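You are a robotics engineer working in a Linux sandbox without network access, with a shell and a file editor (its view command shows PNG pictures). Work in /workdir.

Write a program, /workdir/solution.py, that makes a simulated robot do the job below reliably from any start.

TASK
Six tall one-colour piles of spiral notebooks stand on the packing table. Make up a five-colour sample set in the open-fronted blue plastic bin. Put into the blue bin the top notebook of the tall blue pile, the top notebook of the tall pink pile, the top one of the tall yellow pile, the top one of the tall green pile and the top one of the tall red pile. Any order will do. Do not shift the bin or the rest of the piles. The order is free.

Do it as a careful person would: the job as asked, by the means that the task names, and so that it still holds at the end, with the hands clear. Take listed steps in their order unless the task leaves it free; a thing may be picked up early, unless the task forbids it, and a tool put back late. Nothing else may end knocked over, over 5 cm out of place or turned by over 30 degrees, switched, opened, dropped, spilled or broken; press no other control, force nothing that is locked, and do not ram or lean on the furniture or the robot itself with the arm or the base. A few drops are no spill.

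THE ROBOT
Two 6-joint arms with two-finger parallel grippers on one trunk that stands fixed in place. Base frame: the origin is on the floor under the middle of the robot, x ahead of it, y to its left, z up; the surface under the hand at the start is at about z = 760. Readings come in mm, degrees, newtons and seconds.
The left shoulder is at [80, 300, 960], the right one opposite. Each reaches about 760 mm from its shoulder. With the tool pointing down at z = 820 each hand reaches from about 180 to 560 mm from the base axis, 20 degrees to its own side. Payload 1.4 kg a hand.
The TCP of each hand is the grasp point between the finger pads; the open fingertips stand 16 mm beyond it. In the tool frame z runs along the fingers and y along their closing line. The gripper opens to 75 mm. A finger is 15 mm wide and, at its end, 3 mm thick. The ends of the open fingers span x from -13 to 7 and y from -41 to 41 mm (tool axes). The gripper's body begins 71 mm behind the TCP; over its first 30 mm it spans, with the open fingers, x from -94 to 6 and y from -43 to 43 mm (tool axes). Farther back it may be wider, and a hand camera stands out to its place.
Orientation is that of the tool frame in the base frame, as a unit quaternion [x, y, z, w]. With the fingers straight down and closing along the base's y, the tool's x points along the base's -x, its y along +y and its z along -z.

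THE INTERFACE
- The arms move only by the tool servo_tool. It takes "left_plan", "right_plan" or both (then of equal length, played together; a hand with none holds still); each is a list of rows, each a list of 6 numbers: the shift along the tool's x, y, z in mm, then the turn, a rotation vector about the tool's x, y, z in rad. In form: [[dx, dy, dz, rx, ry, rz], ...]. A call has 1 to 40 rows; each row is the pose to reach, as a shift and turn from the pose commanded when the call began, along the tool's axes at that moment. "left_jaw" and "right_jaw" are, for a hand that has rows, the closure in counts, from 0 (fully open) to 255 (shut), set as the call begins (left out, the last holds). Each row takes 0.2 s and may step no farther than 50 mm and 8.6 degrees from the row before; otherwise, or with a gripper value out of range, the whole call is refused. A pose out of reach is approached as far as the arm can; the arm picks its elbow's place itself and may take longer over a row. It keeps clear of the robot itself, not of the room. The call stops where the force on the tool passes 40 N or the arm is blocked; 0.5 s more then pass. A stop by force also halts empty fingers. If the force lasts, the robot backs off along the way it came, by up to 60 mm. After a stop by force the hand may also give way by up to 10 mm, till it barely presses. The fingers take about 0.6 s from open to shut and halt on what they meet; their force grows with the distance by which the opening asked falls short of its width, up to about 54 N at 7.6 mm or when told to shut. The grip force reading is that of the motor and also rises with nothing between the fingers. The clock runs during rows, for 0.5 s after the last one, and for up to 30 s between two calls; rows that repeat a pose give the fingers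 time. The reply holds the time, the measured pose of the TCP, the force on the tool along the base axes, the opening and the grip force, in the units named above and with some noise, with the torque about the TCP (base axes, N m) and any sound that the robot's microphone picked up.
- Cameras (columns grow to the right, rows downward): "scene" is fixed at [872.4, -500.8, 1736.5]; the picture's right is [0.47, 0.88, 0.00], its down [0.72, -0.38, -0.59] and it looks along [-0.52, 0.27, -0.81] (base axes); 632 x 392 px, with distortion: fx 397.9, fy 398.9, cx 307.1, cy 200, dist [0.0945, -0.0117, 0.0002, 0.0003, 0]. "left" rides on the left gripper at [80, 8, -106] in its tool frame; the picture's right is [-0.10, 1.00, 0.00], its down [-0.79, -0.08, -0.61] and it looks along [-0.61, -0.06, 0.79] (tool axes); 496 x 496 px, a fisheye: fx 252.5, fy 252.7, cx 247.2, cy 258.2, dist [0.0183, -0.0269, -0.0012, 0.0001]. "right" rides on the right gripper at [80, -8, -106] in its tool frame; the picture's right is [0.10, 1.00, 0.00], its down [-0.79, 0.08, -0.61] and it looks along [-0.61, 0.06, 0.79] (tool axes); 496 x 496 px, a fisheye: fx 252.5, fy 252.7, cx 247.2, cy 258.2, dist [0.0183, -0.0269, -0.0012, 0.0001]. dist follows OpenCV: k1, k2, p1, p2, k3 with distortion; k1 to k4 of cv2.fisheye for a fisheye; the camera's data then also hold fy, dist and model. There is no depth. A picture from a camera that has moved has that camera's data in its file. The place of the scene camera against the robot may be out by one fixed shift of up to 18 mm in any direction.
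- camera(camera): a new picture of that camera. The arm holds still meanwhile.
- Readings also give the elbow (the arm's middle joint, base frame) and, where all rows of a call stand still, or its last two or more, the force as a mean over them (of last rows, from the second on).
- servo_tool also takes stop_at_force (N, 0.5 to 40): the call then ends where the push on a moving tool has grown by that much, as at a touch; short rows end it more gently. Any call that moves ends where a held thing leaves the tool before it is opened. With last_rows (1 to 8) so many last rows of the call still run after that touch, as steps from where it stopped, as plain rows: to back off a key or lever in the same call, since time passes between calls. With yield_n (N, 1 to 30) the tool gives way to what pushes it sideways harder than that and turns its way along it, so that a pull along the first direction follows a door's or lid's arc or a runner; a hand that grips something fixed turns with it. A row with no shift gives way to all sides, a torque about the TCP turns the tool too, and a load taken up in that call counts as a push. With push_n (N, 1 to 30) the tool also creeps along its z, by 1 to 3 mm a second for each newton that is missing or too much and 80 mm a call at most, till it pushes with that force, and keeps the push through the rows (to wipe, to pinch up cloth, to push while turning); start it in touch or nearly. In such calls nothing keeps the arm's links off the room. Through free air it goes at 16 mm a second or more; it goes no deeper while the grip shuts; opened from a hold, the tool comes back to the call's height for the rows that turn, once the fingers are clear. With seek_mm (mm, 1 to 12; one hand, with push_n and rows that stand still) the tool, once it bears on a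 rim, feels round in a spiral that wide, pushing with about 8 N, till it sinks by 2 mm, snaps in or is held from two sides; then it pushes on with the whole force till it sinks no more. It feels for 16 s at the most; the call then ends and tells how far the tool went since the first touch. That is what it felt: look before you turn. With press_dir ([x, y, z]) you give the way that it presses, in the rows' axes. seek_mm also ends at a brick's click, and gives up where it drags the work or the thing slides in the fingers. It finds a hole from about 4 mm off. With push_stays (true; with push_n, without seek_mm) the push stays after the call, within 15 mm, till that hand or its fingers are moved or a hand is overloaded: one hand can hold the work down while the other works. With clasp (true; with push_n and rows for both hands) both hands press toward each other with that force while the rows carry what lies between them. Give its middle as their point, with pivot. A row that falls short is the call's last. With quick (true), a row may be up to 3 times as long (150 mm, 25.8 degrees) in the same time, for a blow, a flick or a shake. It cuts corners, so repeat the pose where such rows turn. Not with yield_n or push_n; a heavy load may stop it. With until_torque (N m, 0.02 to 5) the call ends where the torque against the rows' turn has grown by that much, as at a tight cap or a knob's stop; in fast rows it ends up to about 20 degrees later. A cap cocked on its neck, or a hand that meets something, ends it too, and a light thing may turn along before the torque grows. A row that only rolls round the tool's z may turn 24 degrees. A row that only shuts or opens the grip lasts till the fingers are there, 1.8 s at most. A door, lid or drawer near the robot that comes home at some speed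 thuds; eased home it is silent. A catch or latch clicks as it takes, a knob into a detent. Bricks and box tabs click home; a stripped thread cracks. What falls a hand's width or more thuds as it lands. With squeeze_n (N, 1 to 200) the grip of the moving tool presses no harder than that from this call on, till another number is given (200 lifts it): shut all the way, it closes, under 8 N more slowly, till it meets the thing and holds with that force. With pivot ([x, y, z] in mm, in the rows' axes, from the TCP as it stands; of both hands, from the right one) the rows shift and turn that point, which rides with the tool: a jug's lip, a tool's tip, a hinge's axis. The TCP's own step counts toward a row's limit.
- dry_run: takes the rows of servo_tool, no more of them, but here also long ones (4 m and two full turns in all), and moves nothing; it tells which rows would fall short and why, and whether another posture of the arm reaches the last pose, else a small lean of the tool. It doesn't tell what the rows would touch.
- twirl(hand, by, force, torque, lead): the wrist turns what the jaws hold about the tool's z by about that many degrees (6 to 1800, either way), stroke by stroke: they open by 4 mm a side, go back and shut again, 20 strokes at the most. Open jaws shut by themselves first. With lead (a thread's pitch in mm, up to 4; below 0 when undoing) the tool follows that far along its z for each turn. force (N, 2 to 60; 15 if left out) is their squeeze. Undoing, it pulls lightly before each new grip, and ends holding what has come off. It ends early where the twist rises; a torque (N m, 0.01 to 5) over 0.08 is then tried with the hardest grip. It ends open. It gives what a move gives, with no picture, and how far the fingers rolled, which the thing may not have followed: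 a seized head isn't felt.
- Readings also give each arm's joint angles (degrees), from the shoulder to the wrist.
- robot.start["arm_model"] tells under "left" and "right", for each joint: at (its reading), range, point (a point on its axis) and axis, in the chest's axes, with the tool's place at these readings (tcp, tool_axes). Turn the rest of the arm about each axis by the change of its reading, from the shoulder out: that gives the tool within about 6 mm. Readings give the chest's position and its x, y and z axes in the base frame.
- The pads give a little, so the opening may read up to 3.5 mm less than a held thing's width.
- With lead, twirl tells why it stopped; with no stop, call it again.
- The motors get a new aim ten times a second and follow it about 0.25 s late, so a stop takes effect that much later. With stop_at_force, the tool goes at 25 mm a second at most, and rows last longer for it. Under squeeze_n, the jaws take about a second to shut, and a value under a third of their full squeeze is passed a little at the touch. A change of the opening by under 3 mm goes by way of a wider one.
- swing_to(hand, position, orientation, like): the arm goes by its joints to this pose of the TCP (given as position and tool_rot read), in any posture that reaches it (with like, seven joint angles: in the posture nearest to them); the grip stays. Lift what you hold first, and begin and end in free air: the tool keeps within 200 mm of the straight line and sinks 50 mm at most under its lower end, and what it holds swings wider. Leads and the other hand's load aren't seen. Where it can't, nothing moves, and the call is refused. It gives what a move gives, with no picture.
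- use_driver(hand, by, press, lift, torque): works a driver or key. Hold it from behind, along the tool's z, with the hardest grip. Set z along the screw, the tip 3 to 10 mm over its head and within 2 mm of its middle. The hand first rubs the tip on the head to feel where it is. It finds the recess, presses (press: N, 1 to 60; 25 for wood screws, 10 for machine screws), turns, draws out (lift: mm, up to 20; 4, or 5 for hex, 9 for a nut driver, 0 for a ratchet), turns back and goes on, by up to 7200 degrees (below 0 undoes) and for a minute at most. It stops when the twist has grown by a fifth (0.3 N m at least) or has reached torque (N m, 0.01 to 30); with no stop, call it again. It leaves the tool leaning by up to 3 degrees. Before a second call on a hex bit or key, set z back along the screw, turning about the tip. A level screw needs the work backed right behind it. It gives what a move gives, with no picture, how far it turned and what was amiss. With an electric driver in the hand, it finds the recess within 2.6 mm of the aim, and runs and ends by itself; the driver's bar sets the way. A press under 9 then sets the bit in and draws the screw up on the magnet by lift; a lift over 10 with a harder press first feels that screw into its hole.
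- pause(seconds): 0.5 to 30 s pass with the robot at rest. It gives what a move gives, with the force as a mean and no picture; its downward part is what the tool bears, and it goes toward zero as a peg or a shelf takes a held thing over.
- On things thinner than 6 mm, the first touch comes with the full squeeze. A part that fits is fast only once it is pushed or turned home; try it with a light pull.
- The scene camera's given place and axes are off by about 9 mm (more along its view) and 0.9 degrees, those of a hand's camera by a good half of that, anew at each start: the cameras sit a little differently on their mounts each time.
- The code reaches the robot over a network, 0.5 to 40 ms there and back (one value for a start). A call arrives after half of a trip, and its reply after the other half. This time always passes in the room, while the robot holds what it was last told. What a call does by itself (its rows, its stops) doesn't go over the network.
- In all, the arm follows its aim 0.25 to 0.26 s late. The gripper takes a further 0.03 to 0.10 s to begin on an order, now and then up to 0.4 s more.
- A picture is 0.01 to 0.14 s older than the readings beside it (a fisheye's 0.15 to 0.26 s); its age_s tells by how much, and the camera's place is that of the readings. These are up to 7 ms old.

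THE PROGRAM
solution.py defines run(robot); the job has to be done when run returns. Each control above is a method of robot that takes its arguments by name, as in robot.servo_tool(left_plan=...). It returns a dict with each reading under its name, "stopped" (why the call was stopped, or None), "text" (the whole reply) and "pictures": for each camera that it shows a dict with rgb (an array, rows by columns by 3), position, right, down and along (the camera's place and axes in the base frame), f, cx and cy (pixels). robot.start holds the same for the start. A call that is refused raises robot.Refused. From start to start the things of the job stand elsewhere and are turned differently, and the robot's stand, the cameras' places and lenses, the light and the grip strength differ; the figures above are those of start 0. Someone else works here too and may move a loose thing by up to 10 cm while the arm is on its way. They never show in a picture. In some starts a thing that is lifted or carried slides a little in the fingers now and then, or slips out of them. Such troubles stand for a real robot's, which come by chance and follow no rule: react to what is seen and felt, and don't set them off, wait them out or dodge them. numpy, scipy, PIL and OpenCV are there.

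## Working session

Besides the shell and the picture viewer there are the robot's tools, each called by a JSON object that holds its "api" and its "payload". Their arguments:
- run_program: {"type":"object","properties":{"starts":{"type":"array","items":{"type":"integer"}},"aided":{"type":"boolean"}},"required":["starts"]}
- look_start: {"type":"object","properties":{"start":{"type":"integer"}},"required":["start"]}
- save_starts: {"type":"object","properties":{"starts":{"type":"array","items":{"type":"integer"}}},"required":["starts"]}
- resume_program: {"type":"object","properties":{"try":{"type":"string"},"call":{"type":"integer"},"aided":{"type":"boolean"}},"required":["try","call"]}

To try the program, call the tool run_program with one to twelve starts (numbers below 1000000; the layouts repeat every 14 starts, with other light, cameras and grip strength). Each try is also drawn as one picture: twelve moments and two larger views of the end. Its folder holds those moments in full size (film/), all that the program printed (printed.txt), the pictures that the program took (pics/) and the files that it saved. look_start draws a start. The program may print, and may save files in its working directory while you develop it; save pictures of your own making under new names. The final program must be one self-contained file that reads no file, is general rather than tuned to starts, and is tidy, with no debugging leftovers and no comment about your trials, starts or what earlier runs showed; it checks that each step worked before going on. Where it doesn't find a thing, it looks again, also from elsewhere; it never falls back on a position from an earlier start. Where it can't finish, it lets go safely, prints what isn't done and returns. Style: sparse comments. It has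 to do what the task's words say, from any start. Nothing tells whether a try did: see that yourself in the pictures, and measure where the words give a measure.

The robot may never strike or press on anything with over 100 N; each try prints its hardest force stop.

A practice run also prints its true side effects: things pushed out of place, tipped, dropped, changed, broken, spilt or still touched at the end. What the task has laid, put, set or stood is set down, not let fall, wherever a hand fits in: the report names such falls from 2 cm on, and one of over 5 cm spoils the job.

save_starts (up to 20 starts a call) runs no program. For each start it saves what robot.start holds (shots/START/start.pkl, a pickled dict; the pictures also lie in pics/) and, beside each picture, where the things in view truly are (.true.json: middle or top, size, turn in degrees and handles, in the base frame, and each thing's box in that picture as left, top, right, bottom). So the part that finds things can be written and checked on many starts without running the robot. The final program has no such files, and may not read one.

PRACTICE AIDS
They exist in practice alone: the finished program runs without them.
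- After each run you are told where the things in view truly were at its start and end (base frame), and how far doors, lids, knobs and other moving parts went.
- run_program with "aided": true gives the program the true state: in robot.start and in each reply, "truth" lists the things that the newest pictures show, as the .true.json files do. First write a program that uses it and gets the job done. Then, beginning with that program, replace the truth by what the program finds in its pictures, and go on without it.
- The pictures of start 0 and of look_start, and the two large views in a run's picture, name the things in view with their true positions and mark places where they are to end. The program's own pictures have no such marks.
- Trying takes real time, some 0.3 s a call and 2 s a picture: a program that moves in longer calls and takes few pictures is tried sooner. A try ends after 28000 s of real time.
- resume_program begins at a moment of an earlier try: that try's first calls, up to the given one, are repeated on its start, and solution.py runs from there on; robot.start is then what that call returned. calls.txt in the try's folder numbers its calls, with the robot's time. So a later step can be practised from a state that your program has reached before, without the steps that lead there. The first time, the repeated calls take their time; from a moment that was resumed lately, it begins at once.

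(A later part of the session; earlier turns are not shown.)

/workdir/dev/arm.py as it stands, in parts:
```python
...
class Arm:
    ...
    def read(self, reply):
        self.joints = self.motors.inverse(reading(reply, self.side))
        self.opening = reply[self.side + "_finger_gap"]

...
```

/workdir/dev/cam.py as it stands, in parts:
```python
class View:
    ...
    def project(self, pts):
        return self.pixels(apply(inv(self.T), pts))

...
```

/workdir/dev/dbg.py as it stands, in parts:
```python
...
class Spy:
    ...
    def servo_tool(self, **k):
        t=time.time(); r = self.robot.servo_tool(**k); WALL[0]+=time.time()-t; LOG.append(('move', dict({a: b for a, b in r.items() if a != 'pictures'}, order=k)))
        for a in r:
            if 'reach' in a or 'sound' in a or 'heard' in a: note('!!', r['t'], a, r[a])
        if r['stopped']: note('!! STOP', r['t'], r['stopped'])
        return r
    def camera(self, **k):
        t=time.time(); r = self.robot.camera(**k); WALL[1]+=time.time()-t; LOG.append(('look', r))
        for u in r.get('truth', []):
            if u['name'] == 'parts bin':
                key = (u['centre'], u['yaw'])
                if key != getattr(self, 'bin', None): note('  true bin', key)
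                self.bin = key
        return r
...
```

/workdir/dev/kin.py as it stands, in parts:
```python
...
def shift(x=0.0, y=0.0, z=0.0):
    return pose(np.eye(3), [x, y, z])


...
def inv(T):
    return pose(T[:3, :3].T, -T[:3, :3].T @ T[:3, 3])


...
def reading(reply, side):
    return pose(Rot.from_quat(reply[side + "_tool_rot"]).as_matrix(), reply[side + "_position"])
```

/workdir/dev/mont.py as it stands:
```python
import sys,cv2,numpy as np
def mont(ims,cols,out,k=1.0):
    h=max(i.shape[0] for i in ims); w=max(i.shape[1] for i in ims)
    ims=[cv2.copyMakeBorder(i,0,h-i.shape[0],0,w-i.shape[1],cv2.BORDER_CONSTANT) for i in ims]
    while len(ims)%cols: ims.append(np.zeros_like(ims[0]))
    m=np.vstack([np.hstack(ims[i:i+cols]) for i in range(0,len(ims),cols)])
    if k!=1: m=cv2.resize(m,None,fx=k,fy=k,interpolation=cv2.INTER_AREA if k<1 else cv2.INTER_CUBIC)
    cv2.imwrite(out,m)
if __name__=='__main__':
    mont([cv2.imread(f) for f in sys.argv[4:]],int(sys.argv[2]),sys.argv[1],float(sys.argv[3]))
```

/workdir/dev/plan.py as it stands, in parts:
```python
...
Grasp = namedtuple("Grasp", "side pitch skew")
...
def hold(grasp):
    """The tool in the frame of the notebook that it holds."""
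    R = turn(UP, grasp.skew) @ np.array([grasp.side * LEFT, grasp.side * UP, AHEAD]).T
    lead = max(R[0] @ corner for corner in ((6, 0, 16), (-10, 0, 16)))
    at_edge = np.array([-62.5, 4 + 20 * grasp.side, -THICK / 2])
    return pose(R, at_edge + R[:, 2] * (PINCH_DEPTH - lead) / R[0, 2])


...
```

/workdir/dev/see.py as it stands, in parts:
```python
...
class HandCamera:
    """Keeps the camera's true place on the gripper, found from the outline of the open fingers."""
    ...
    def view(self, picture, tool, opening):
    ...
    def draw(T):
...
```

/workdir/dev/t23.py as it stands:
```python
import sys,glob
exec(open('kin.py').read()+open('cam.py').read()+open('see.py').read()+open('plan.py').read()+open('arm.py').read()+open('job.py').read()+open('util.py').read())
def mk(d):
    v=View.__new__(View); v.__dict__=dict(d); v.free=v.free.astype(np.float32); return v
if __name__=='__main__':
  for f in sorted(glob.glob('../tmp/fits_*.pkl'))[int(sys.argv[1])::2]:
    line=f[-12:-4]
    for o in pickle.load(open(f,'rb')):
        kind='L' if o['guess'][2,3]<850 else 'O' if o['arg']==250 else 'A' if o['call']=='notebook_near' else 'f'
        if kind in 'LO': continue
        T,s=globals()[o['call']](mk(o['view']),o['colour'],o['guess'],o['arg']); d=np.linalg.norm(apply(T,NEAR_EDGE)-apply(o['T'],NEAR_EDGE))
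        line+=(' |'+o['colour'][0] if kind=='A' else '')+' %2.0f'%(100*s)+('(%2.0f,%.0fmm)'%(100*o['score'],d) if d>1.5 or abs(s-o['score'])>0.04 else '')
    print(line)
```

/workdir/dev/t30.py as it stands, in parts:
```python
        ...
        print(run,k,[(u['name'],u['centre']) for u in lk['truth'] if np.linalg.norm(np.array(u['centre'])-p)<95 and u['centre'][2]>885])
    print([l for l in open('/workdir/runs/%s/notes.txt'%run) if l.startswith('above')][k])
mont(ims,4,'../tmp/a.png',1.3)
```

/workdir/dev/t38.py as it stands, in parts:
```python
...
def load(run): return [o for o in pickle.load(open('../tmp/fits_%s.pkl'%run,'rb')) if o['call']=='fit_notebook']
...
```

View /tmp/m.png

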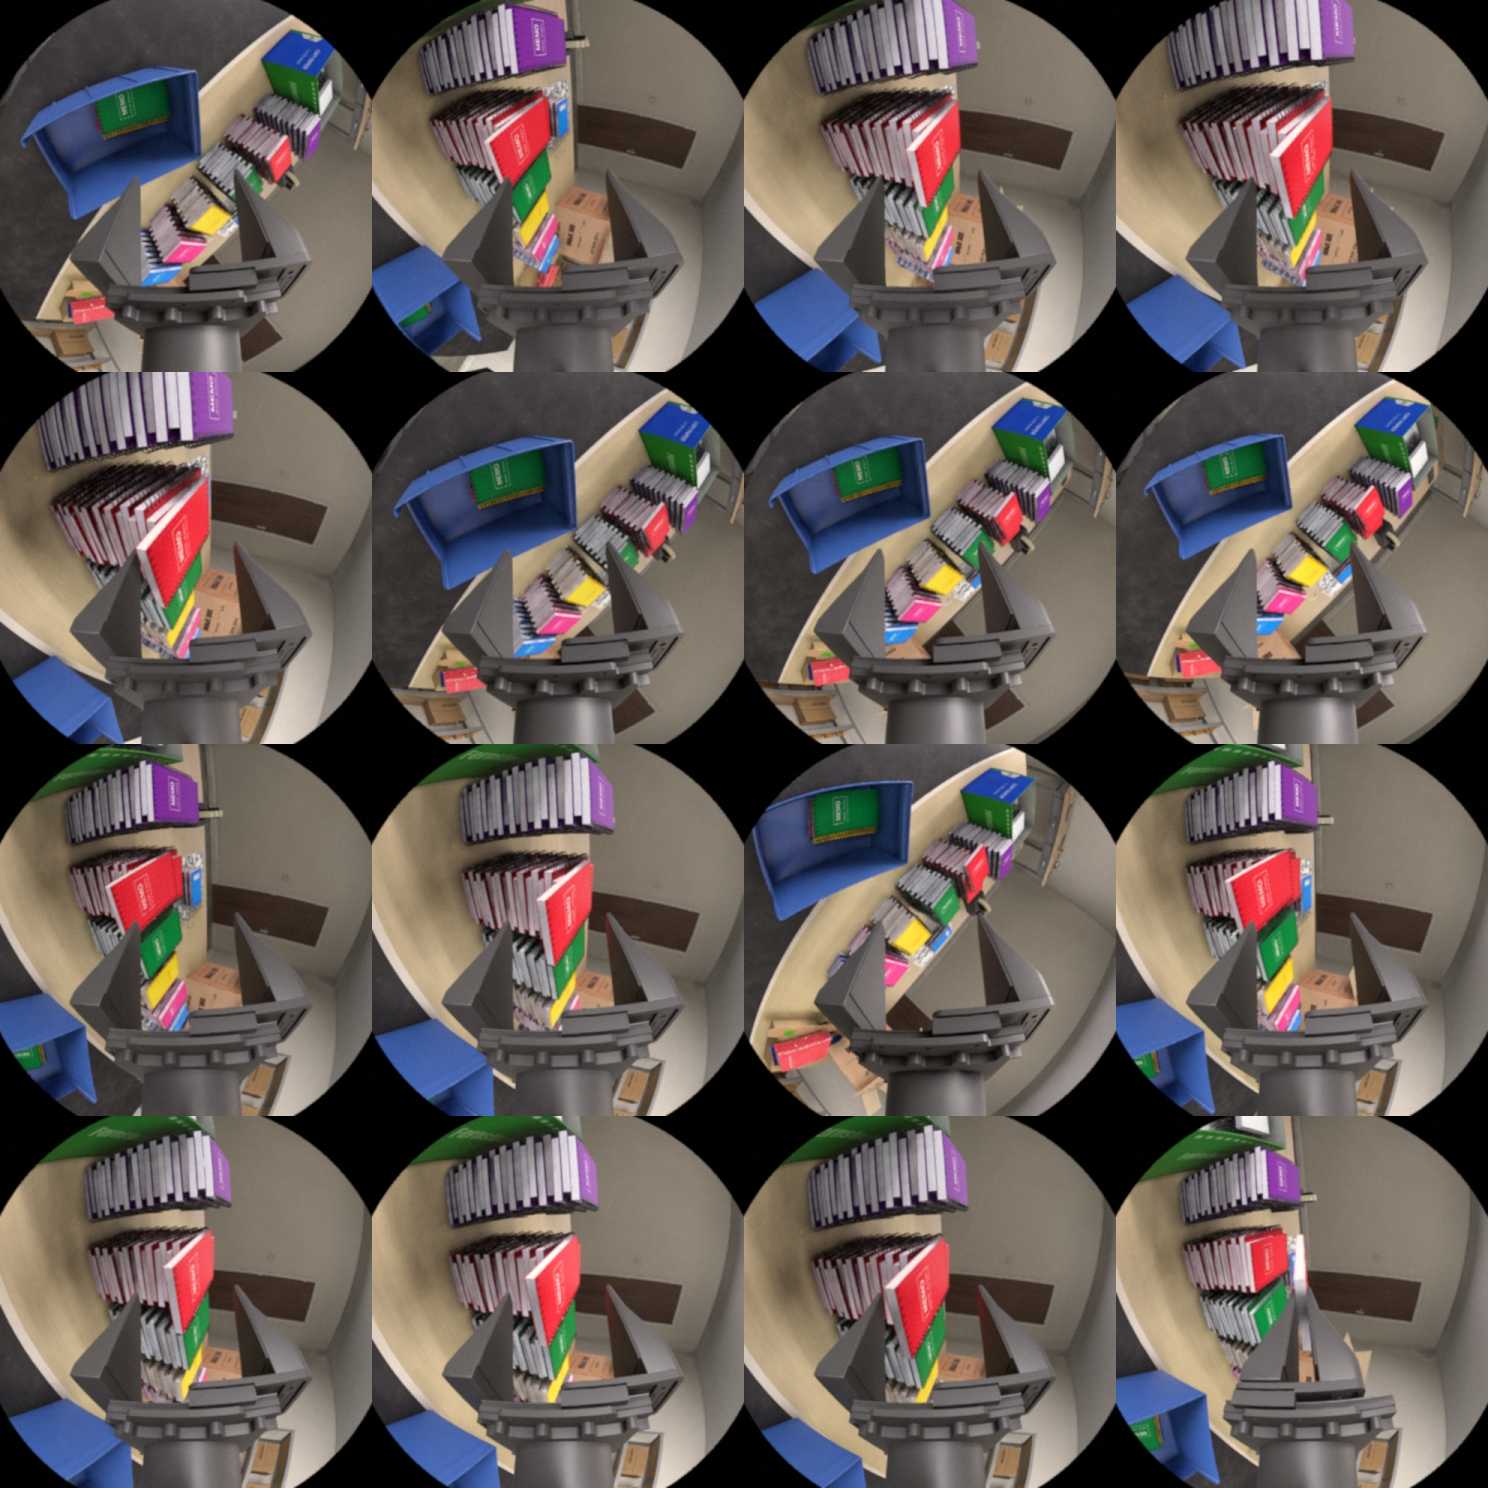

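```bash
cd /workdir; sed -n 132,139p runs/013_start104/calls.txt; python3 - <<'E'
import pickle,numpy as np
np.set_printoptions(precision=3,suppress=True)
L=pickle.load(open('runs/013_start104/log.pkl','rb'))
print(np.array(L[136][1]['order']['left_plan']))
print(L[136][1]['text'])
print(L[135][1]['text'])
print(L[132][1]['truth'][:6])
E
```

```text
132 217.5 s camera
133 219.7 s servo_tool
134 220.7 s servo_tool
135 222.6 s servo_tool
136 224.9 s servo_tool
137 226.8 s servo_tool
138 232.2 s servo_tool
139 232.2 s camera
[[ -0.878   7.451  -8.197   0.005   0.001  -0.   ]
 [ -1.63   17.065 -16.39    0.002   0.002   0.002]
 [ -3.189  13.996 -28.447   0.011   0.001  -0.002]
 [ -4.992  15.884 -40.549   0.011   0.     -0.002]
 [ -7.036  17.792 -52.569   0.011   0.     -0.001]
 [ -9.159  19.704 -64.563   0.011   0.     -0.001]
 [-11.308  21.617 -76.549   0.011   0.     -0.001]
 [-11.308  21.617 -76.549   0.011   0.     -0.001]]
t: 224.9
left_position: [613.5, 389.0, 1052.8]
left_tool_rot: [0.629, 0.542, 0.352, 0.432]
left_ft_force: [-2.2, -0.5, -0.3]
left_torque: [0.0, 0.04, -0.02]
left_finger_gap: 0.0
left_grip_force: 39.3
left_joint angles: [-10.4, 15.5, 0.0, 103.8, -5.7, 71.1, -96.5]
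left_elbow: [149.1, 316.2, 1214.1]
right_position: [342.9, -462.0, 1061.0]
right_tool_rot: [0.251, 0.93, -0.067, 0.258]
right_ft_force: [0.5, 0.6, -0.2]
right_torque: [0.01, 0.01, 0.02]
right_finger_gap: 74.8
right_grip_force: 0.0
right_joint angles: [-29.9, -5.1, 0.0, 93.5, 60.6, 90.0, 0.4]
right_elbow: [56.9, -298.1, 1222.9]
left joints allow a turn about the tool's z of: [20.0, -210.0]
chest position: [-0.2, 0.0, 960.1]
chest axes: [[1.0, 0.0, 0.0], [0.0, 1.0, 0.0], [0.0, 0.0, 1.0]]
stopped in row 8 (left hand): the held thing left the tool; the commanded pose is now the measured one
t: 222.6
left_position: [670.3, 391.5, 990.1]
left_tool_rot: [0.634, 0.547, 0.341, 0.427]
left_ft_force: [-1.3, 0.8, -0.4]
left_mean force: [-0.63, 0.23, -0.74]
left_torque: [0.03, 0.0, -0.01]
left_finger_gap: 7.6
left_grip_force: 54.0
left_joint angles: [-9.5, 31.8, 0.0, 94.0, -10.7, 71.7, -96.2]
left_elbow: [217.0, 326.1, 1183.9]
right_position: [342.8, -462.0, 1061.0]
right_tool_rot: [0.251, 0.93, -0.067, 0.258]
right_ft_force: [0.6, -0.2, -0.4]
right_mean force: [0.54, -0.02, -0.05]
right_torque: [0.0, -0.02, -0.06]
right_finger_gap: 74.8
right_grip_force: 0.1
right_joint angles: [-29.9, -5.1, 0.0, 93.5, 60.6, 90.0, 0.4]
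right_elbow: [56.9, -298.1, 1222.9]
left joints allow a turn about the tool's z of: [20.0, -210.0]
chest position: [-0.2, 0.0, 960.1]
chest axes: [[1.0, 0.0, 0.0], [0.0, 1.0, 0.0], [0.0, 0.0, 1.0]]
[{'name': 'spiral notebook', 'centre': [428.0, 231.0, 769.0], 'size': [82.0, 125.0, 12.0], 'yaw': 142.0, 'tilt': 1, 'foot_top_z': [762.0, 777.0]}, {'name': 'parts bin', 'centre': [418.0, 184.0, 822.0], 'size': [150.0, 235.0, 125.0], 'yaw': -33.0, 'tilt': 0, 'foot_top_z': [760.0, 885.0], 'handles': [[356.0, 88.0, 825.0]]}, {'name': 'spiral notebook', 'centre': [426.0, 231.0, 780.0], 'size': [82.0, 125.0, 12.0], 'yaw': 138.0, 'tilt': 4, 'foot_top_z': [771.0, 789.0]}, {'name': 'spiral notebook', 'centre': [434.0, 228.0, 791.0], 'size': [82.0, 125.0, 12.0], 'yaw': 141.0, 'tilt': 6, 'foot_top_z': [780.0, 801.0]}, {'name': 'spiral notebook', 'centre': [719.0, 372.0, 924.0], 'size': [82.0, 125.0, 12.0], 'yaw': 90.0, 'tilt': 1, 'foot_top_z': [917.0, 931.0]}, {'name': 'spiral notebook', 'centre': [424.0, 234.0, 799.0], 'size': [82.0, 125.0, 12.0], 'yaw': 143.0, 'tilt': 7, 'foot_top_z': [788.0, 811.0]}]
```

```bash
cd /workdir; cp solution.py /tmp/solution_dev_013.py; cat > solution.py <<'E'
import numpy as np
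from scipy.spatial.transform import Rotation as Rot
def T6(v):
    T=np.eye(4); T[:3,:3]=Rot.from_rotvec(v[3:]).as_matrix(); T[:3,3]=v[:3]; return T
def run(robot):
    rows=[[0]*6,[-0.878,7.451,-8.197,0.005,0.001,0],[-1.63,17.065,-16.39,0.002,0.002,0.002],[-3.189,13.996,-28.447,0.011,0.001,-0.002],[-4.992,15.884,-40.549,0.011,0,-0.002],[-7.036,17.792,-52.569,0.011,0,-0.001],[-9.159,19.704,-64.563,0.011,0,-0.001],[-11.308,21.617,-76.549,0.011,0,-0.001]]
    def show(r):
        p=robot.camera(camera='left')
        print(r['t'],r['left_position'],r['left_finger_gap'],r['left_grip_force'],r['stopped'],[(u['name'],u['centre'],u['tilt']) for u in p.get('truth',[]) if 'notebook' in u['name'] and u['centre'][2]>916 and 330<u['centre'][1]<420])
    show(robot.start)
    for a,b in zip(rows,rows[1:]):
        D=np.linalg.inv(T6(np.array(a,float)))@T6(np.array(b,float))
        r=robot.servo_tool(left_plan=[list(D[:3,3])+list(Rot.from_matrix(D[:3,:3]).as_rotvec())])
        show(r)
E
```

```text
(no output)
```

{"api": "resume_program", "payload": {"try": "013_start104", "call": 135, "aided": true}}

```text
start 104: the program crashed; ended at 223 s after 1 calls; force stops 0; side effects: red notebook is still touched; red notebook cover is still touched; picture: runs/014_start104/film.png
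truly, at the start (base frame, mm): spiral notebook middle [715.0, -75.0, 906.0], turned 90.0 degrees; parts bin middle [418.0, 184.0, 822.0], turned -33.0 degrees; spiral notebook middle [720.0, 28.0, 906.0], turned 90.0 degrees; spiral notebook middle [715.0, 142.0, 896.0], turned 90.0 degrees; spiral notebook middle [719.0, 372.0, 924.0], turned 90.0 degrees; spiral notebook middle [714.0, 262.0, 916.0], turned 90.0 degrees; far ear of the mailer box flap middle [572.0, -299.0, 826.0], turned to 0.0 degrees (shut 95.0, open 0.0); mailer box flap middle [681.0, -295.0, 826.0], turned to 0.1 degrees (shut 100.0, open 0.0); wrapped exercise book pack middle [696.0, -382.0, 854.0], turned -68.0 degrees; exercise book middle [688.0, -407.0, 832.0], turned -70.0 degrees; notebook cover middle [714.0, 267.0, 919.0], turned to -0.0 degrees (shut 0.0, open 185.0); notebook cover middle [719.0, 376.0, 928.0], turned to -0.0 degrees (shut 0.0, open 185.0); spiral notebook middle [732.0, 278.0, 896.0], turned -90.0 degrees; notebook cover middle [732.0, 273.0, 900.0], turned to -0.0 degrees (shut 0.0, open 185.0); stiff spiral notebook middle [733.0, 277.0, 878.0], turned -88.0 degrees; stiff spiral notebook middle [735.0, 261.0, 887.0], turned 91.0 degrees
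truly, at the end (base frame, mm): spiral notebook middle [428.0, 231.0, 769.0], turned 142.0 degrees; parts bin middle [418.0, 184.0, 822.0], turned -33.0 degrees; spiral notebook middle [426.0, 231.0, 780.0], turned 138.0 degrees; spiral notebook middle [434.0, 228.0, 791.0], turned 141.0 degrees; spiral notebook middle [734.0, 371.0, 953.0], turned 90.0 degrees; spiral notebook middle [424.0, 234.0, 799.0], turned 143.0 degrees; notebook cover middle [736.0, 376.0, 956.0], turned to -0.0 degrees (shut 0.0, open 185.0); notebook cover middle [744.0, 373.0, 918.0], turned to -0.0 degrees (shut 0.0, open 185.0); notebook cover middle [744.0, 380.0, 909.0], turned to -0.0 degrees (shut 0.0, open 185.0); spiral notebook middle [744.0, 368.0, 913.0], turned 86.0 degrees; spiral notebook middle [744.0, 385.0, 905.0], turned -94.0 degrees; stiff spiral notebook middle [743.0, 369.0, 896.0], turned 88.0 degrees; stiff spiral notebook middle [746.0, 385.0, 887.0], turned -94.0 degrees; stiff spiral notebook middle [746.0, 368.0, 878.0], turned 86.0 degrees; stiff spiral notebook middle [744.0, 385.0, 870.0], turned -92.0 degrees; stiff spiral notebook middle [746.0, 369.0, 861.0], turned 88.0 degrees
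truly, parts that move: far ear of the mailer box flap turns from 95 (shut) to 0 (open) degrees: 0 at the start, 0 to 0 on the way, 0 at the end; mailer box flap turns from 100 (shut) to 0 (open) degrees: 0.1 at the start, 0.1 to 0.1 on the way, 0.1 at the end; notebook cover turns from 0 (shut) to 185 (open) degrees: -0 at the start, -0 to -0 on the way, -0 at the end; notebook cover turns from 0 (shut) to 185 (open) degrees: -0 at the start, -0 to -0 on the way, -0 at the end; notebook cover turns from 0 (shut) to 185 (open) degrees: -0 at the start, -0 to -0 on the way, -0 at the end; mailer box lid turns from 0 (shut) to 170 (open) degrees: -0 at the start, -0 to -0 on the way, -0 at the end; notebook cover turns from 0 (shut) to 185 (open) degrees: -0 at the start, -0 to -0 on the way, -0 at the end; notebook cover turns from 0 (shut) to 185 (open) degrees: -0 at the start, -0 to -0 on the way, -0 at the end
Traceback (most recent call last):
  File "solution.py", line 10, in run
    show(robot.start)
    ~~~~^^^^^^^^^^^^^
  File "solution.py", line 9, in show
    print(r['t'],r['left_position'],r['left_finger_gap'],r['left_grip_force'],r['stopped'],[(u['name'],u['centre'],u['tilt']) for u in p.get('truth',[]) if 'notebook' in u['name'] and u['centre'][2]>916 and 330<u['centre'][1]<420])
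                                                                                                                   ~^^^^^^^^
KeyError: 'tilt'
```

```bash
cd /workdir; sed -i "s/u\['tilt'\]/u.get('tilt')/" solution.py
```

```text
(no output)
```

{"api": "resume_program", "payload": {"try": "013_start104", "call": 135, "aided": true}}

```text
start 104: the program ran to its end; ended at 228 s after 15 calls; force stops 0; side effects: red notebook is still touched; red notebook cover is still touched; picture: runs/015_start104/film.png
truly, at the start (base frame, mm): spiral notebook middle [715.0, -75.0, 906.0], turned 90.0 degrees; parts bin middle [418.0, 184.0, 822.0], turned -33.0 degrees; spiral notebook middle [720.0, 28.0, 906.0], turned 90.0 degrees; spiral notebook middle [715.0, 142.0, 896.0], turned 90.0 degrees; spiral notebook middle [719.0, 372.0, 924.0], turned 90.0 degrees; spiral notebook middle [714.0, 262.0, 916.0], turned 90.0 degrees; far ear of the mailer box flap middle [572.0, -299.0, 826.0], turned to 0.0 degrees (shut 95.0, open 0.0); mailer box flap middle [681.0, -295.0, 826.0], turned to 0.1 degrees (shut 100.0, open 0.0); wrapped exercise book pack middle [696.0, -382.0, 854.0], turned -68.0 degrees; exercise book middle [688.0, -407.0, 832.0], turned -70.0 degrees; notebook cover middle [714.0, 267.0, 919.0], turned to -0.0 degrees (shut 0.0, open 185.0); notebook cover middle [719.0, 376.0, 928.0], turned to -0.0 degrees (shut 0.0, open 185.0); spiral notebook middle [732.0, 278.0, 896.0], turned -90.0 degrees; notebook cover middle [732.0, 273.0, 900.0], turned to -0.0 degrees (shut 0.0, open 185.0); stiff spiral notebook middle [733.0, 277.0, 878.0], turned -88.0 degrees; stiff spiral notebook middle [735.0, 261.0, 887.0],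 turned 91.0 degrees
truly, at the end (base frame, mm): spiral notebook middle [428.0, 231.0, 769.0], turned 142.0 degrees; parts bin middle [418.0, 184.0, 822.0], turned -33.0 degrees; spiral notebook middle [426.0, 231.0, 780.0], turned 138.0 degrees; spiral notebook middle [434.0, 228.0, 791.0], turned 141.0 degrees; spiral notebook middle [675.0, 366.0, 1012.0], turned 90.0 degrees; spiral notebook middle [424.0, 234.0, 799.0], turned 143.0 degrees; notebook cover middle [677.0, 371.0, 1016.0], turned to -0.0 degrees (shut 0.0, open 185.0); notebook cover middle [744.0, 373.0, 918.0], turned to -0.0 degrees (shut 0.0, open 185.0); spiral notebook middle [744.0, 368.0, 913.0], turned 86.0 degrees; notebook cover middle [744.0, 380.0, 909.0], turned to -0.0 degrees (shut 0.0, open 185.0); spiral notebook middle [744.0, 385.0, 905.0], turned -94.0 degrees; stiff spiral notebook middle [743.0, 369.0, 896.0], turned 88.0 degrees; stiff spiral notebook middle [746.0, 385.0, 887.0], turned -94.0 degrees; stiff spiral notebook middle [746.0, 368.0, 878.0], turned 86.0 degrees; spiral notebook middle [771.0, 498.0, 940.0], turned 84.0 degrees; stiff spiral notebook middle [744.0, 385.0, 870.0], turned -92.0 degrees
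truly, parts that move: far ear of the mailer box flap turns from 95 (shut) to 0 (open) degrees: 0 at the start, 0 to 0 on the way, 0 at the end; mailer box flap turns from 100 (shut) to 0 (open) degrees: 0.1 at the start, 0.1 to 0.1 on the way, 0.1 at the end; notebook cover turns from 0 (shut) to 185 (open) degrees: -0 at the start, -0 to -0 on the way, -0 at the end; notebook cover turns from 0 (shut) to 185 (open) degrees: -0 at the start, -0 to -0 on the way, -0 at the end; notebook cover turns from 0 (shut) to 185 (open) degrees: -0 at the start, -0 to -0 on the way, -0 at the end; notebook cover turns from 0 (shut) to 185 (open) degrees: -0 at the start, -0 to -0 on the way, -0 at the end; notebook cover turns from 0 (shut) to 185 (open) degrees: -0 at the start, -0 to -0 on the way, -0 at the end; notebook cover turns from 0 (shut) to 185 (open) degrees: -0 at the start, -0 to -0 on the way, -0 at the end
222.6 [670.4, 391.7, 990.1] 7.6 54.3 None [('spiral notebook', [734.0, 371.0, 953.0], 25), ('notebook cover', [736.0, 376.0, 956.0], None), ('notebook cover', [744.0, 373.0, 918.0], None)]
223.4 [666.8, 391.0, 1002.0] 7.6 54.1 None [('spiral notebook', [730.0, 371.0, 964.0], 25), ('notebook cover', [732.0, 375.0, 967.0], None), ('notebook cover', [744.0, 373.0, 918.0], None)]
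224.2 [662.8, 390.9, 1011.0] 7.6 54.1 None [('spiral notebook', [727.0, 370.0, 974.0], 26), ('notebook cover', [728.0, 375.0, 977.0], None), ('notebook cover', [744.0, 373.0, 918.0], None)]
225.0 [652.7, 390.9, 1023.2] 7.6 53.8 None [('spiral notebook', [717.0, 367.0, 986.0], 25), ('notebook cover', [719.0, 372.0, 990.0], None), ('notebook cover', [744.0, 373.0, 918.0], None)]
225.8 [643.2, 390.2, 1026.1] 7.6 54.2 None [('spiral notebook', [707.0, 367.0, 990.0], 25), ('notebook cover', [709.0, 372.0, 993.0], None), ('notebook cover', [744.0, 373.0, 918.0], None)]
226.6 [631.9, 390.1, 1034.1] 7.6 53.4 None [('spiral notebook', [696.0, 367.0, 998.0], 25), ('notebook cover', [698.0, 372.0, 1001.0], None), ('notebook cover', [744.0, 373.0, 918.0], None)]
227.4 [622.0, 389.6, 1040.8] 7.6 54.0 None [('spiral notebook', [687.0, 366.0, 1005.0], 25), ('notebook cover', [688.0, 371.0, 1008.0], None), ('notebook cover', [744.0, 373.0, 918.0], None)]
228.2 [610.8, 389.4, 1047.8] 7.6 54.1 None [('spiral notebook', [675.0, 366.0, 1012.0], 25), ('notebook cover', [677.0, 371.0, 1016.0], None), ('notebook cover', [744.0, 373.0, 918.0], None)]
```

```bash
cd /workdir; ls runs/015_start104/pics | head; cat > solution.py <<'E'
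import numpy as np
def run(robot):
    rows=[[-0.878,7.451,-8.197,0.005,0.001,0],[-1.63,17.065,-16.39,0.002,0.002,0.002],[-3.189,13.996,-28.447,0.011,0.001,-0.002],[-4.992,15.884,-40.549,0.011,0,-0.002],[-7.036,17.792,-52.569,0.011,0,-0.001],[-9.159,19.704,-64.563,0.011,0,-0.001],[-11.308,21.617,-76.549,0.011,0,-0.001]]
    def show(r):
        p=robot.camera(camera='left')
        print(r['t'],r['left_position'],r['left_finger_gap'],r['left_grip_force'],r['stopped'],[(u['name'],u['centre'],u.get('tilt')) for u in p.get('truth',[]) if 'notebook' in u['name'] and u['centre'][2]>916 and 330<u['centre'][1]<420])
    show(robot.servo_tool(left_plan=rows+rows[-1:]))
E
cat runs/013_start104/calls.txt | head -3; python3 dev/mont.py /tmp/m.png 2 1.5 $(ls runs/015_start104/pics/*left.png | sed -n '1p;2p;5p;8p')
```

```text
164_left.json
164_left.png
166_left.json
166_left.png
168_left.json
168_left.png
170_left.json
170_left.png
172_left.json
172_left.png
1 2.6 s servo_tool
2 5.5 s servo_tool
3 7.5 s servo_tool
```

{"api": "resume_program", "payload": {"try": "013_start104", "call": 135, "aided": true}}

```text
start 104: the program ran to its end; ended at 225 s after 2 calls; force stops 0; side effects: red notebook is still touched; red notebook cover is still touched; picture: runs/016_start104/film.png
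truly, at the start (base frame, mm): spiral notebook middle [715.0, -75.0, 906.0], turned 90.0 degrees; parts bin middle [418.0, 184.0, 822.0], turned -33.0 degrees; spiral notebook middle [720.0, 28.0, 906.0], turned 90.0 degrees; spiral notebook middle [715.0, 142.0, 896.0], turned 90.0 degrees; spiral notebook middle [719.0, 372.0, 924.0], turned 90.0 degrees; spiral notebook middle [714.0, 262.0, 916.0], turned 90.0 degrees; far ear of the mailer box flap middle [572.0, -299.0, 826.0], turned to 0.0 degrees (shut 95.0, open 0.0); mailer box flap middle [681.0, -295.0, 826.0], turned to 0.1 degrees (shut 100.0, open 0.0); wrapped exercise book pack middle [696.0, -382.0, 854.0], turned -68.0 degrees; exercise book middle [688.0, -407.0, 832.0], turned -70.0 degrees; notebook cover middle [714.0, 267.0, 919.0], turned to -0.0 degrees (shut 0.0, open 185.0); notebook cover middle [719.0, 376.0, 928.0], turned to -0.0 degrees (shut 0.0, open 185.0); spiral notebook middle [732.0, 278.0, 896.0], turned -90.0 degrees; notebook cover middle [732.0, 273.0, 900.0], turned to -0.0 degrees (shut 0.0, open 185.0); stiff spiral notebook middle [733.0, 277.0, 878.0], turned -88.0 degrees; stiff spiral notebook middle [735.0, 261.0, 887.0], turned 91.0 degrees
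truly, at the end (base frame, mm): spiral notebook middle [428.0, 231.0, 769.0], turned 142.0 degrees; parts bin middle [418.0, 184.0, 822.0], turned -33.0 degrees; spiral notebook middle [426.0, 231.0, 780.0], turned 138.0 degrees; spiral notebook middle [434.0, 228.0, 791.0], turned 141.0 degrees; spiral notebook middle [676.0, 367.0, 1011.0], turned 90.0 degrees; spiral notebook middle [424.0, 234.0, 799.0], turned 143.0 degrees; notebook cover middle [677.0, 372.0, 1015.0], turned to -0.0 degrees (shut 0.0, open 185.0); notebook cover middle [744.0, 373.0, 918.0], turned to -0.0 degrees (shut 0.0, open 185.0); spiral notebook middle [744.0, 368.0, 913.0], turned 86.0 degrees; notebook cover middle [744.0, 380.0, 909.0], turned to -0.0 degrees (shut 0.0, open 185.0); spiral notebook middle [744.0, 385.0, 905.0], turned -94.0 degrees; stiff spiral notebook middle [743.0, 369.0, 896.0], turned 88.0 degrees; stiff spiral notebook middle [746.0, 385.0, 887.0], turned -94.0 degrees; stiff spiral notebook middle [746.0, 368.0, 878.0], turned 86.0 degrees; spiral notebook middle [771.0, 498.0, 940.0], turned 84.0 degrees; stiff spiral notebook middle [744.0, 385.0, 870.0], turned -92.0 degrees
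truly, parts that move: far ear of the mailer box flap turns from 95 (shut) to 0 (open) degrees: 0 at the start, 0 to 0 on the way, 0 at the end; mailer box flap turns from 100 (shut) to 0 (open) degrees: 0.1 at the start, 0.1 to 0.1 on the way, 0.1 at the end; notebook cover turns from 0 (shut) to 185 (open) degrees: -0 at the start, -0 to -0 on the way, -0 at the end; notebook cover turns from 0 (shut) to 185 (open) degrees: -0 at the start, -0 to -0 on the way, -0 at the end; notebook cover turns from 0 (shut) to 185 (open) degrees: -0 at the start, -0 to -0 on the way, -0 at the end; notebook cover turns from 0 (shut) to 185 (open) degrees: -0 at the start, -0 to -0 on the way, -0 at the end; notebook cover turns from 0 (shut) to 185 (open) degrees: -0 at the start, -0 to -0 on the way, -0 at the end; notebook cover turns from 0 (shut) to 185 (open) degrees: -0 at the start, -0 to -0 on the way, -0 at the end
224.8 [611.0, 390.3, 1046.6] 7.6 54.1 None [('spiral notebook', [676.0, 367.0, 1011.0], 25), ('notebook cover', [677.0, 372.0, 1015.0], None), ('notebook cover', [744.0, 373.0, 918.0], None)]
```

View /tmp/m.png

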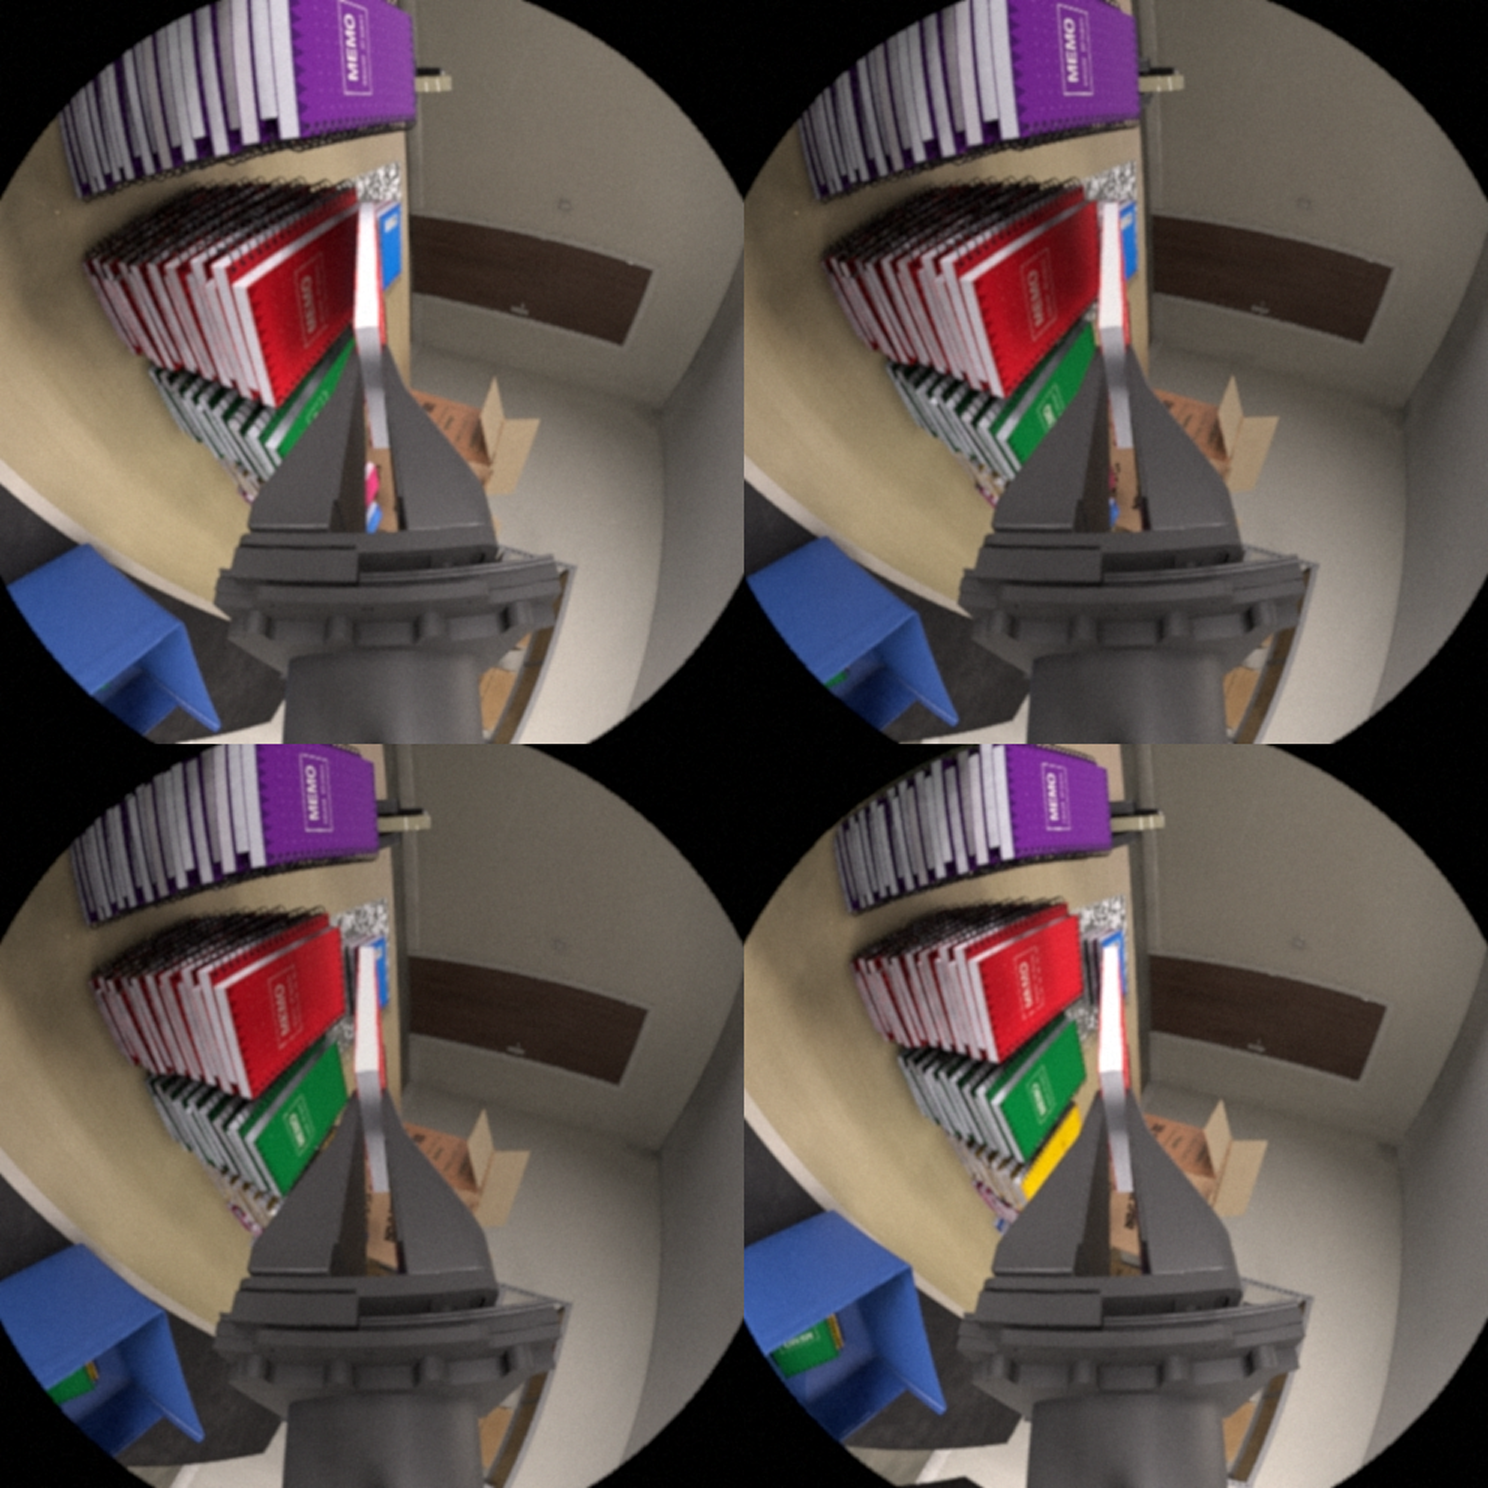

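```bash
cd /workdir; cp /tmp/solution_dev_013.py solution.py; cd dev; cat util.py; cat t34.py | head -40; cat t39.py | head -50
```

```text
import pickle, json, sys
from mont import mont
np.set_printoptions(precision=1,suppress=True,linewidth=200)
def box_edges(size):
    s=np.array(size)/2; E=[]
    for ax in range(3):
        o=[i for i in range(3) if i!=ax]
        for a in (-1,1):
            for b in (-1,1):
                p=np.zeros(3); p[o[0]]=a*s[o[0]]; p[o[1]]=b*s[o[1]]; q=p.copy(); p[ax]=-s[ax]; q[ax]=s[ax]; E.append((p,q))
    return E
def draw(im,view,T,edges,col,k=1):
    for p,q in edges:
        uv=(view.project(apply(T,np.linspace(p,q,12)))+0.5)*k-0.5
        cv2.polylines(im,[np.round(np.clip(uv,-1e4,1e4)*16).astype(np.int32)],False,col,1,cv2.LINE_AA,4)
def big(view,k): return cv2.resize(view.rgb[:,:,::-1],None,fx=k,fy=k,interpolation=cv2.INTER_CUBIC)
def truthT(t): return pose(turn(UP,t['yaw']),t['centre'])
def loadpic(f):
    p=json.load(open(f+'.json')); p['rgb']=cv2.imread(f+'.png')[:,:,::-1].copy(); return p
BOOK_E=[(np.array(a)+[0,3,-4],np.array(b)+[0,3,-4]) for a,b in box_edges([125,76,8])]
def BIN_E(): return [(w[i-1],w[i]) for w in bin_walls()[:4] for i in range(4)]
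def truth(i):
    th=json.load(open(f'../shots/{i}/pics/000_scene.true.json'))['things']
    b=[t for t in th if t['name']=='parts bin'][0]
    nb=[t for t in th if t['name']=='spiral notebook'][:5]
    B={c:pose(turn(UP,t['yaw']-90),np.array(t['centre'])+[0,0,4]) for c,t in zip(['blue','pink','yellow','red','green'],nb)}
    return B,pose(turn(UP,b['yaw']+90),b['centre'][:2]+[760])
LAY=[0,1,2,3,5,6,7,8,9,10,12,13]
import pickle,glob,sys,re
import numpy as np
for d in sorted(sum([glob.glob('/workdir/runs/%s*'%p) for p in sys.argv[1:]],[])):
    L=pickle.load(open(d+'/log.pkl','rb')); line=d[-8:]
    for i,(kind,r) in enumerate(L):
        if kind=='move' and any(a.endswith('_jaw') and b==255 for a,b in r['order'].items()):
            a,u=[x[1] for x in L[:i] if x[0]=='look'][-2:]; b=[x[1] for x in L[i:] if x[0]=='look'][0]
            p=np.array(r[r['side']+'_position'])
            def cov(x): return np.array([t['centre'] for t in x['truth'] if t['name'] in('notebook cover',) and t.get('tilt',0)<5]).reshape(-1,3)
            A=cov(a); A=A[np.linalg.norm((A-p)[:,:2],axis=1)<100]; top=A[A[:,2].argmax()]; A=A[(np.linalg.norm((A-top)[:,:2],axis=1)<45)&(A[:,2]<top[2]-4)]
            def mx(B): return max([np.linalg.norm(B-x,axis=1).min() for x in A if len(B) and ((np.abs(B[:,2]-x[2])<2)&(np.linalg.norm(B-x,axis=1)<30)).any()],default=-1)
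            line+='  | top %2.0f rest %2.0f %2.0f'%(np.linalg.norm(cov(u)-top,axis=1).min(),mx(cov(u)),mx(cov(b)))
    print(line)
__name__='x'; import sys
exec(open('t23.py').read().replace("open('see.py')","open(sys.argv[1])"))
import os
def prep(run):
    f='../tmp/prep_%s.pkl'%run
    if os.path.exists(f): return pickle.load(open(f,'rb'))
    L=pickle.load(open('../runs/%s/log.pkl'%run,'rb')); S=L[0][1]; cams={}; out=[]
    for side in ('left','right'):
        cams[side]=HandCamera(S['pictures'][side],reading(S,side)); cams[side].view(S['pictures'][side],reading(S,side),75)
    for n,o in enumerate(pickle.load(open('../tmp/fits_%s.pkl'%run,'rb'))):
        if o['guess'][2,3]<850 or o['arg']==250: continue
        r=L[o['i']][1]; side=list(r['pictures'])[0]; pic=r['pictures'][side]; cam=cams[side]; cam.view(pic,np.eye(4),75)
        u=min([u for u in r['truth'] if u['name']=='spiral notebook'],key=lambda u:np.linalg.norm((np.array(u['centre'])-o['T'][:3,3])*[1,1,0])-u['centre'][2])
        c=min([t for t in r['truth'] if t['name']=='notebook cover'],key=lambda t:np.linalg.norm(np.array(t['centre'])-u['centre']-[0,0,4]))
        ax=unit(c['axis']); ax*=np.sign(ax@o['T'][:3,0]); y=unit(np.array(c['handles'][0])-c['centre']); y=unit(cross(UP,ax)+UP*y[2]*0.5)
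        B=pose(np.c_[ax,y,cross(ax,y)],(np.array(u['centre'])+[0,0,4]+np.array(c['centre'])-4.7*y)/2)
        out.append(dict(n=n,side=side,q=Kinematics(side).inverse(View(pic).T@inv(cam.given)),B=B))
    for e in out: e['mount']=cams[e['side']].mount
    pickle.dump(out,open(f,'wb')); return out
ALL=[]
for run in '010_start12 010_start2 010_start5 010_start6 010_start8 010_start9 009_start7'.split():
    P=prep(run); O=pickle.load(open('../tmp/fits_%s.pkl'%run,'rb'))
    for e in P:
        o=O[e['n']]; v=mk(o['view']); T,s=globals()[o['call']](v,o['colour'],o['guess'],o['arg']) if len(sys.argv)<3 else (o['T'],o['score'])
        e.update(rel=inv(v.T)@T,c=o['colour'][0],A=o['call']=='notebook_near',s=s,g=int(np.sign(apply(inv(T),v.T[:3,3])[1])))
    line=run[-7:]
    for side in ('left','right'):
        E=[e for e in P if e['side']==side]; K=Kinematics(side)
        if not E: continue
        def res(x):
            R=[]
            for e in E:
                C=K.forward(e['q']+x[:6])@moved(e['mount'],np.r_[0,0,0,x[6:9]]); tr=inv(C)@shift(*x[9:12])@e['B']; r=[]
                for p in ([-62.5,3,0],[40,3,0]):
                    a,b=apply(e['rel'],p),apply(tr,p); r+=[(unit(a)-unit(b))*np.linalg.norm(b),[np.linalg.norm(a)-np.linalg.norm(b)]]
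                R.append(np.concatenate(r))
            return np.array(R)
        x=least_squares(lambda x:np.r_[(res(x)/[1.5,1.5,1.5,12,2.5,2.5,2.5,1e3]).ravel(),x/([3]*6+[0.6]*3+[1.5]*3)],np.zeros(12),loss='soft_l1').x; R=res(x)
        line+=' || %s lat %.1f'%(side[0],np.linalg.norm(R[:,:3],axis=1).mean())
        for e,r in zip(E,R):
            line+=' |%s%+d (%.0f)'%(e['c'],e['g'],r[3]) if e['A'] else ' %3.0f'%r[3]
            if not e['A']: ALL.append((run+side,e['c'],e['g'],r[3]))
    print(line)
for g in (1,-1):
    a=[x for x in ALL if x[2]==g]; m={k:np.mean([x[3] for x in a if x[0]==k]) for k in {x[0] for x in a}}
    print(g,'mean %.1f sd %.1f within %.1f'%(np.mean([x[3] for x in a]),np.std([x[3] for x in a]),np.std([x[3]-m[x[0]] for x in a])),{c:round(np.mean([x[3] for x in a if x[1]==c]),1) for c in 'bpygr'})
```

```bash
cd /workdir/dev; cat > t40.py <<'E'
import sys,glob,re
for f in 'kin cam see plan arm util'.split(): exec(open(f+'.py').read())
ims=[]
for d in sorted(sum([glob.glob('/workdir/runs/%s*'%p) for p in sys.argv[1:]],[])):
    L=pickle.load(open(d+'/log.pkl','rb')); S=L[0][1]; cams={}
    grasps=[eval(re.search(r'\(.*?\)',l).group()) for l in open(d+'/notes.txt') if l.startswith('above')]
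    for side in ('left','right'):
        cams[side]=HandCamera(S['pictures'][side],reading(S,side)); cams[side].view(S['pictures'][side],reading(S,side),75)
    gap_={'left':75,'right':75}; fresh=False; n=-1
    for k,r in L[1:]:
        if k=='move':
            s=r['side']; gap_[s]=r[s+'_finger_gap']
            if r['order'].get(s+'_jaw')==255: fresh=True; n+=1
        else:
            s=list(r['pictures'])[0]
            if s=='scene': continue
            v=cams[s].view(r['pictures'][s],np.eye(4),gap_[s])
            if fresh and 5<gap_[s]<12:
                fresh=False; g=Grasp(*grasps[min(n,len(grasps)-1)]); B=inv(hold(g)); k=3
                im=big(v,k)
                for dd,col in ((0,(0,255,0)),(8,(0,0,255))):
                    for x,y in ((-62.5,41),(-62.5,-35),(62.5,41 if g.side>0 else -35)):
                        draw(im,v,B@shift(dd),[((x,y,4),(x,y,10)),((x,y,-12),(x,y,-18))],col,k)
                c=v.project(B[:3,3])*k; x0=int(c[0])-60
                im=im[330:1000,x0:x0+120].copy(); cv2.putText(im,d[-3:]+s[0]+str(g.skew),(2,14),0,0.5,(255,255,255),1); ims.append(im)
            if gap_[s]>70: fresh=False
mont(ims[:30],15,'/tmp/m.png'); mont(ims[30:] or ims,15,'/tmp/m2.png')
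E
python3 t40.py 013
```

```text
Traceback (most recent call last):
  File "/workdir/dev/t40.py", line 12, in <module>
    s=r['side']; gap_[s]=r[s+'_finger_gap']
      ~^^^^^^^^
KeyError: 'side'
```

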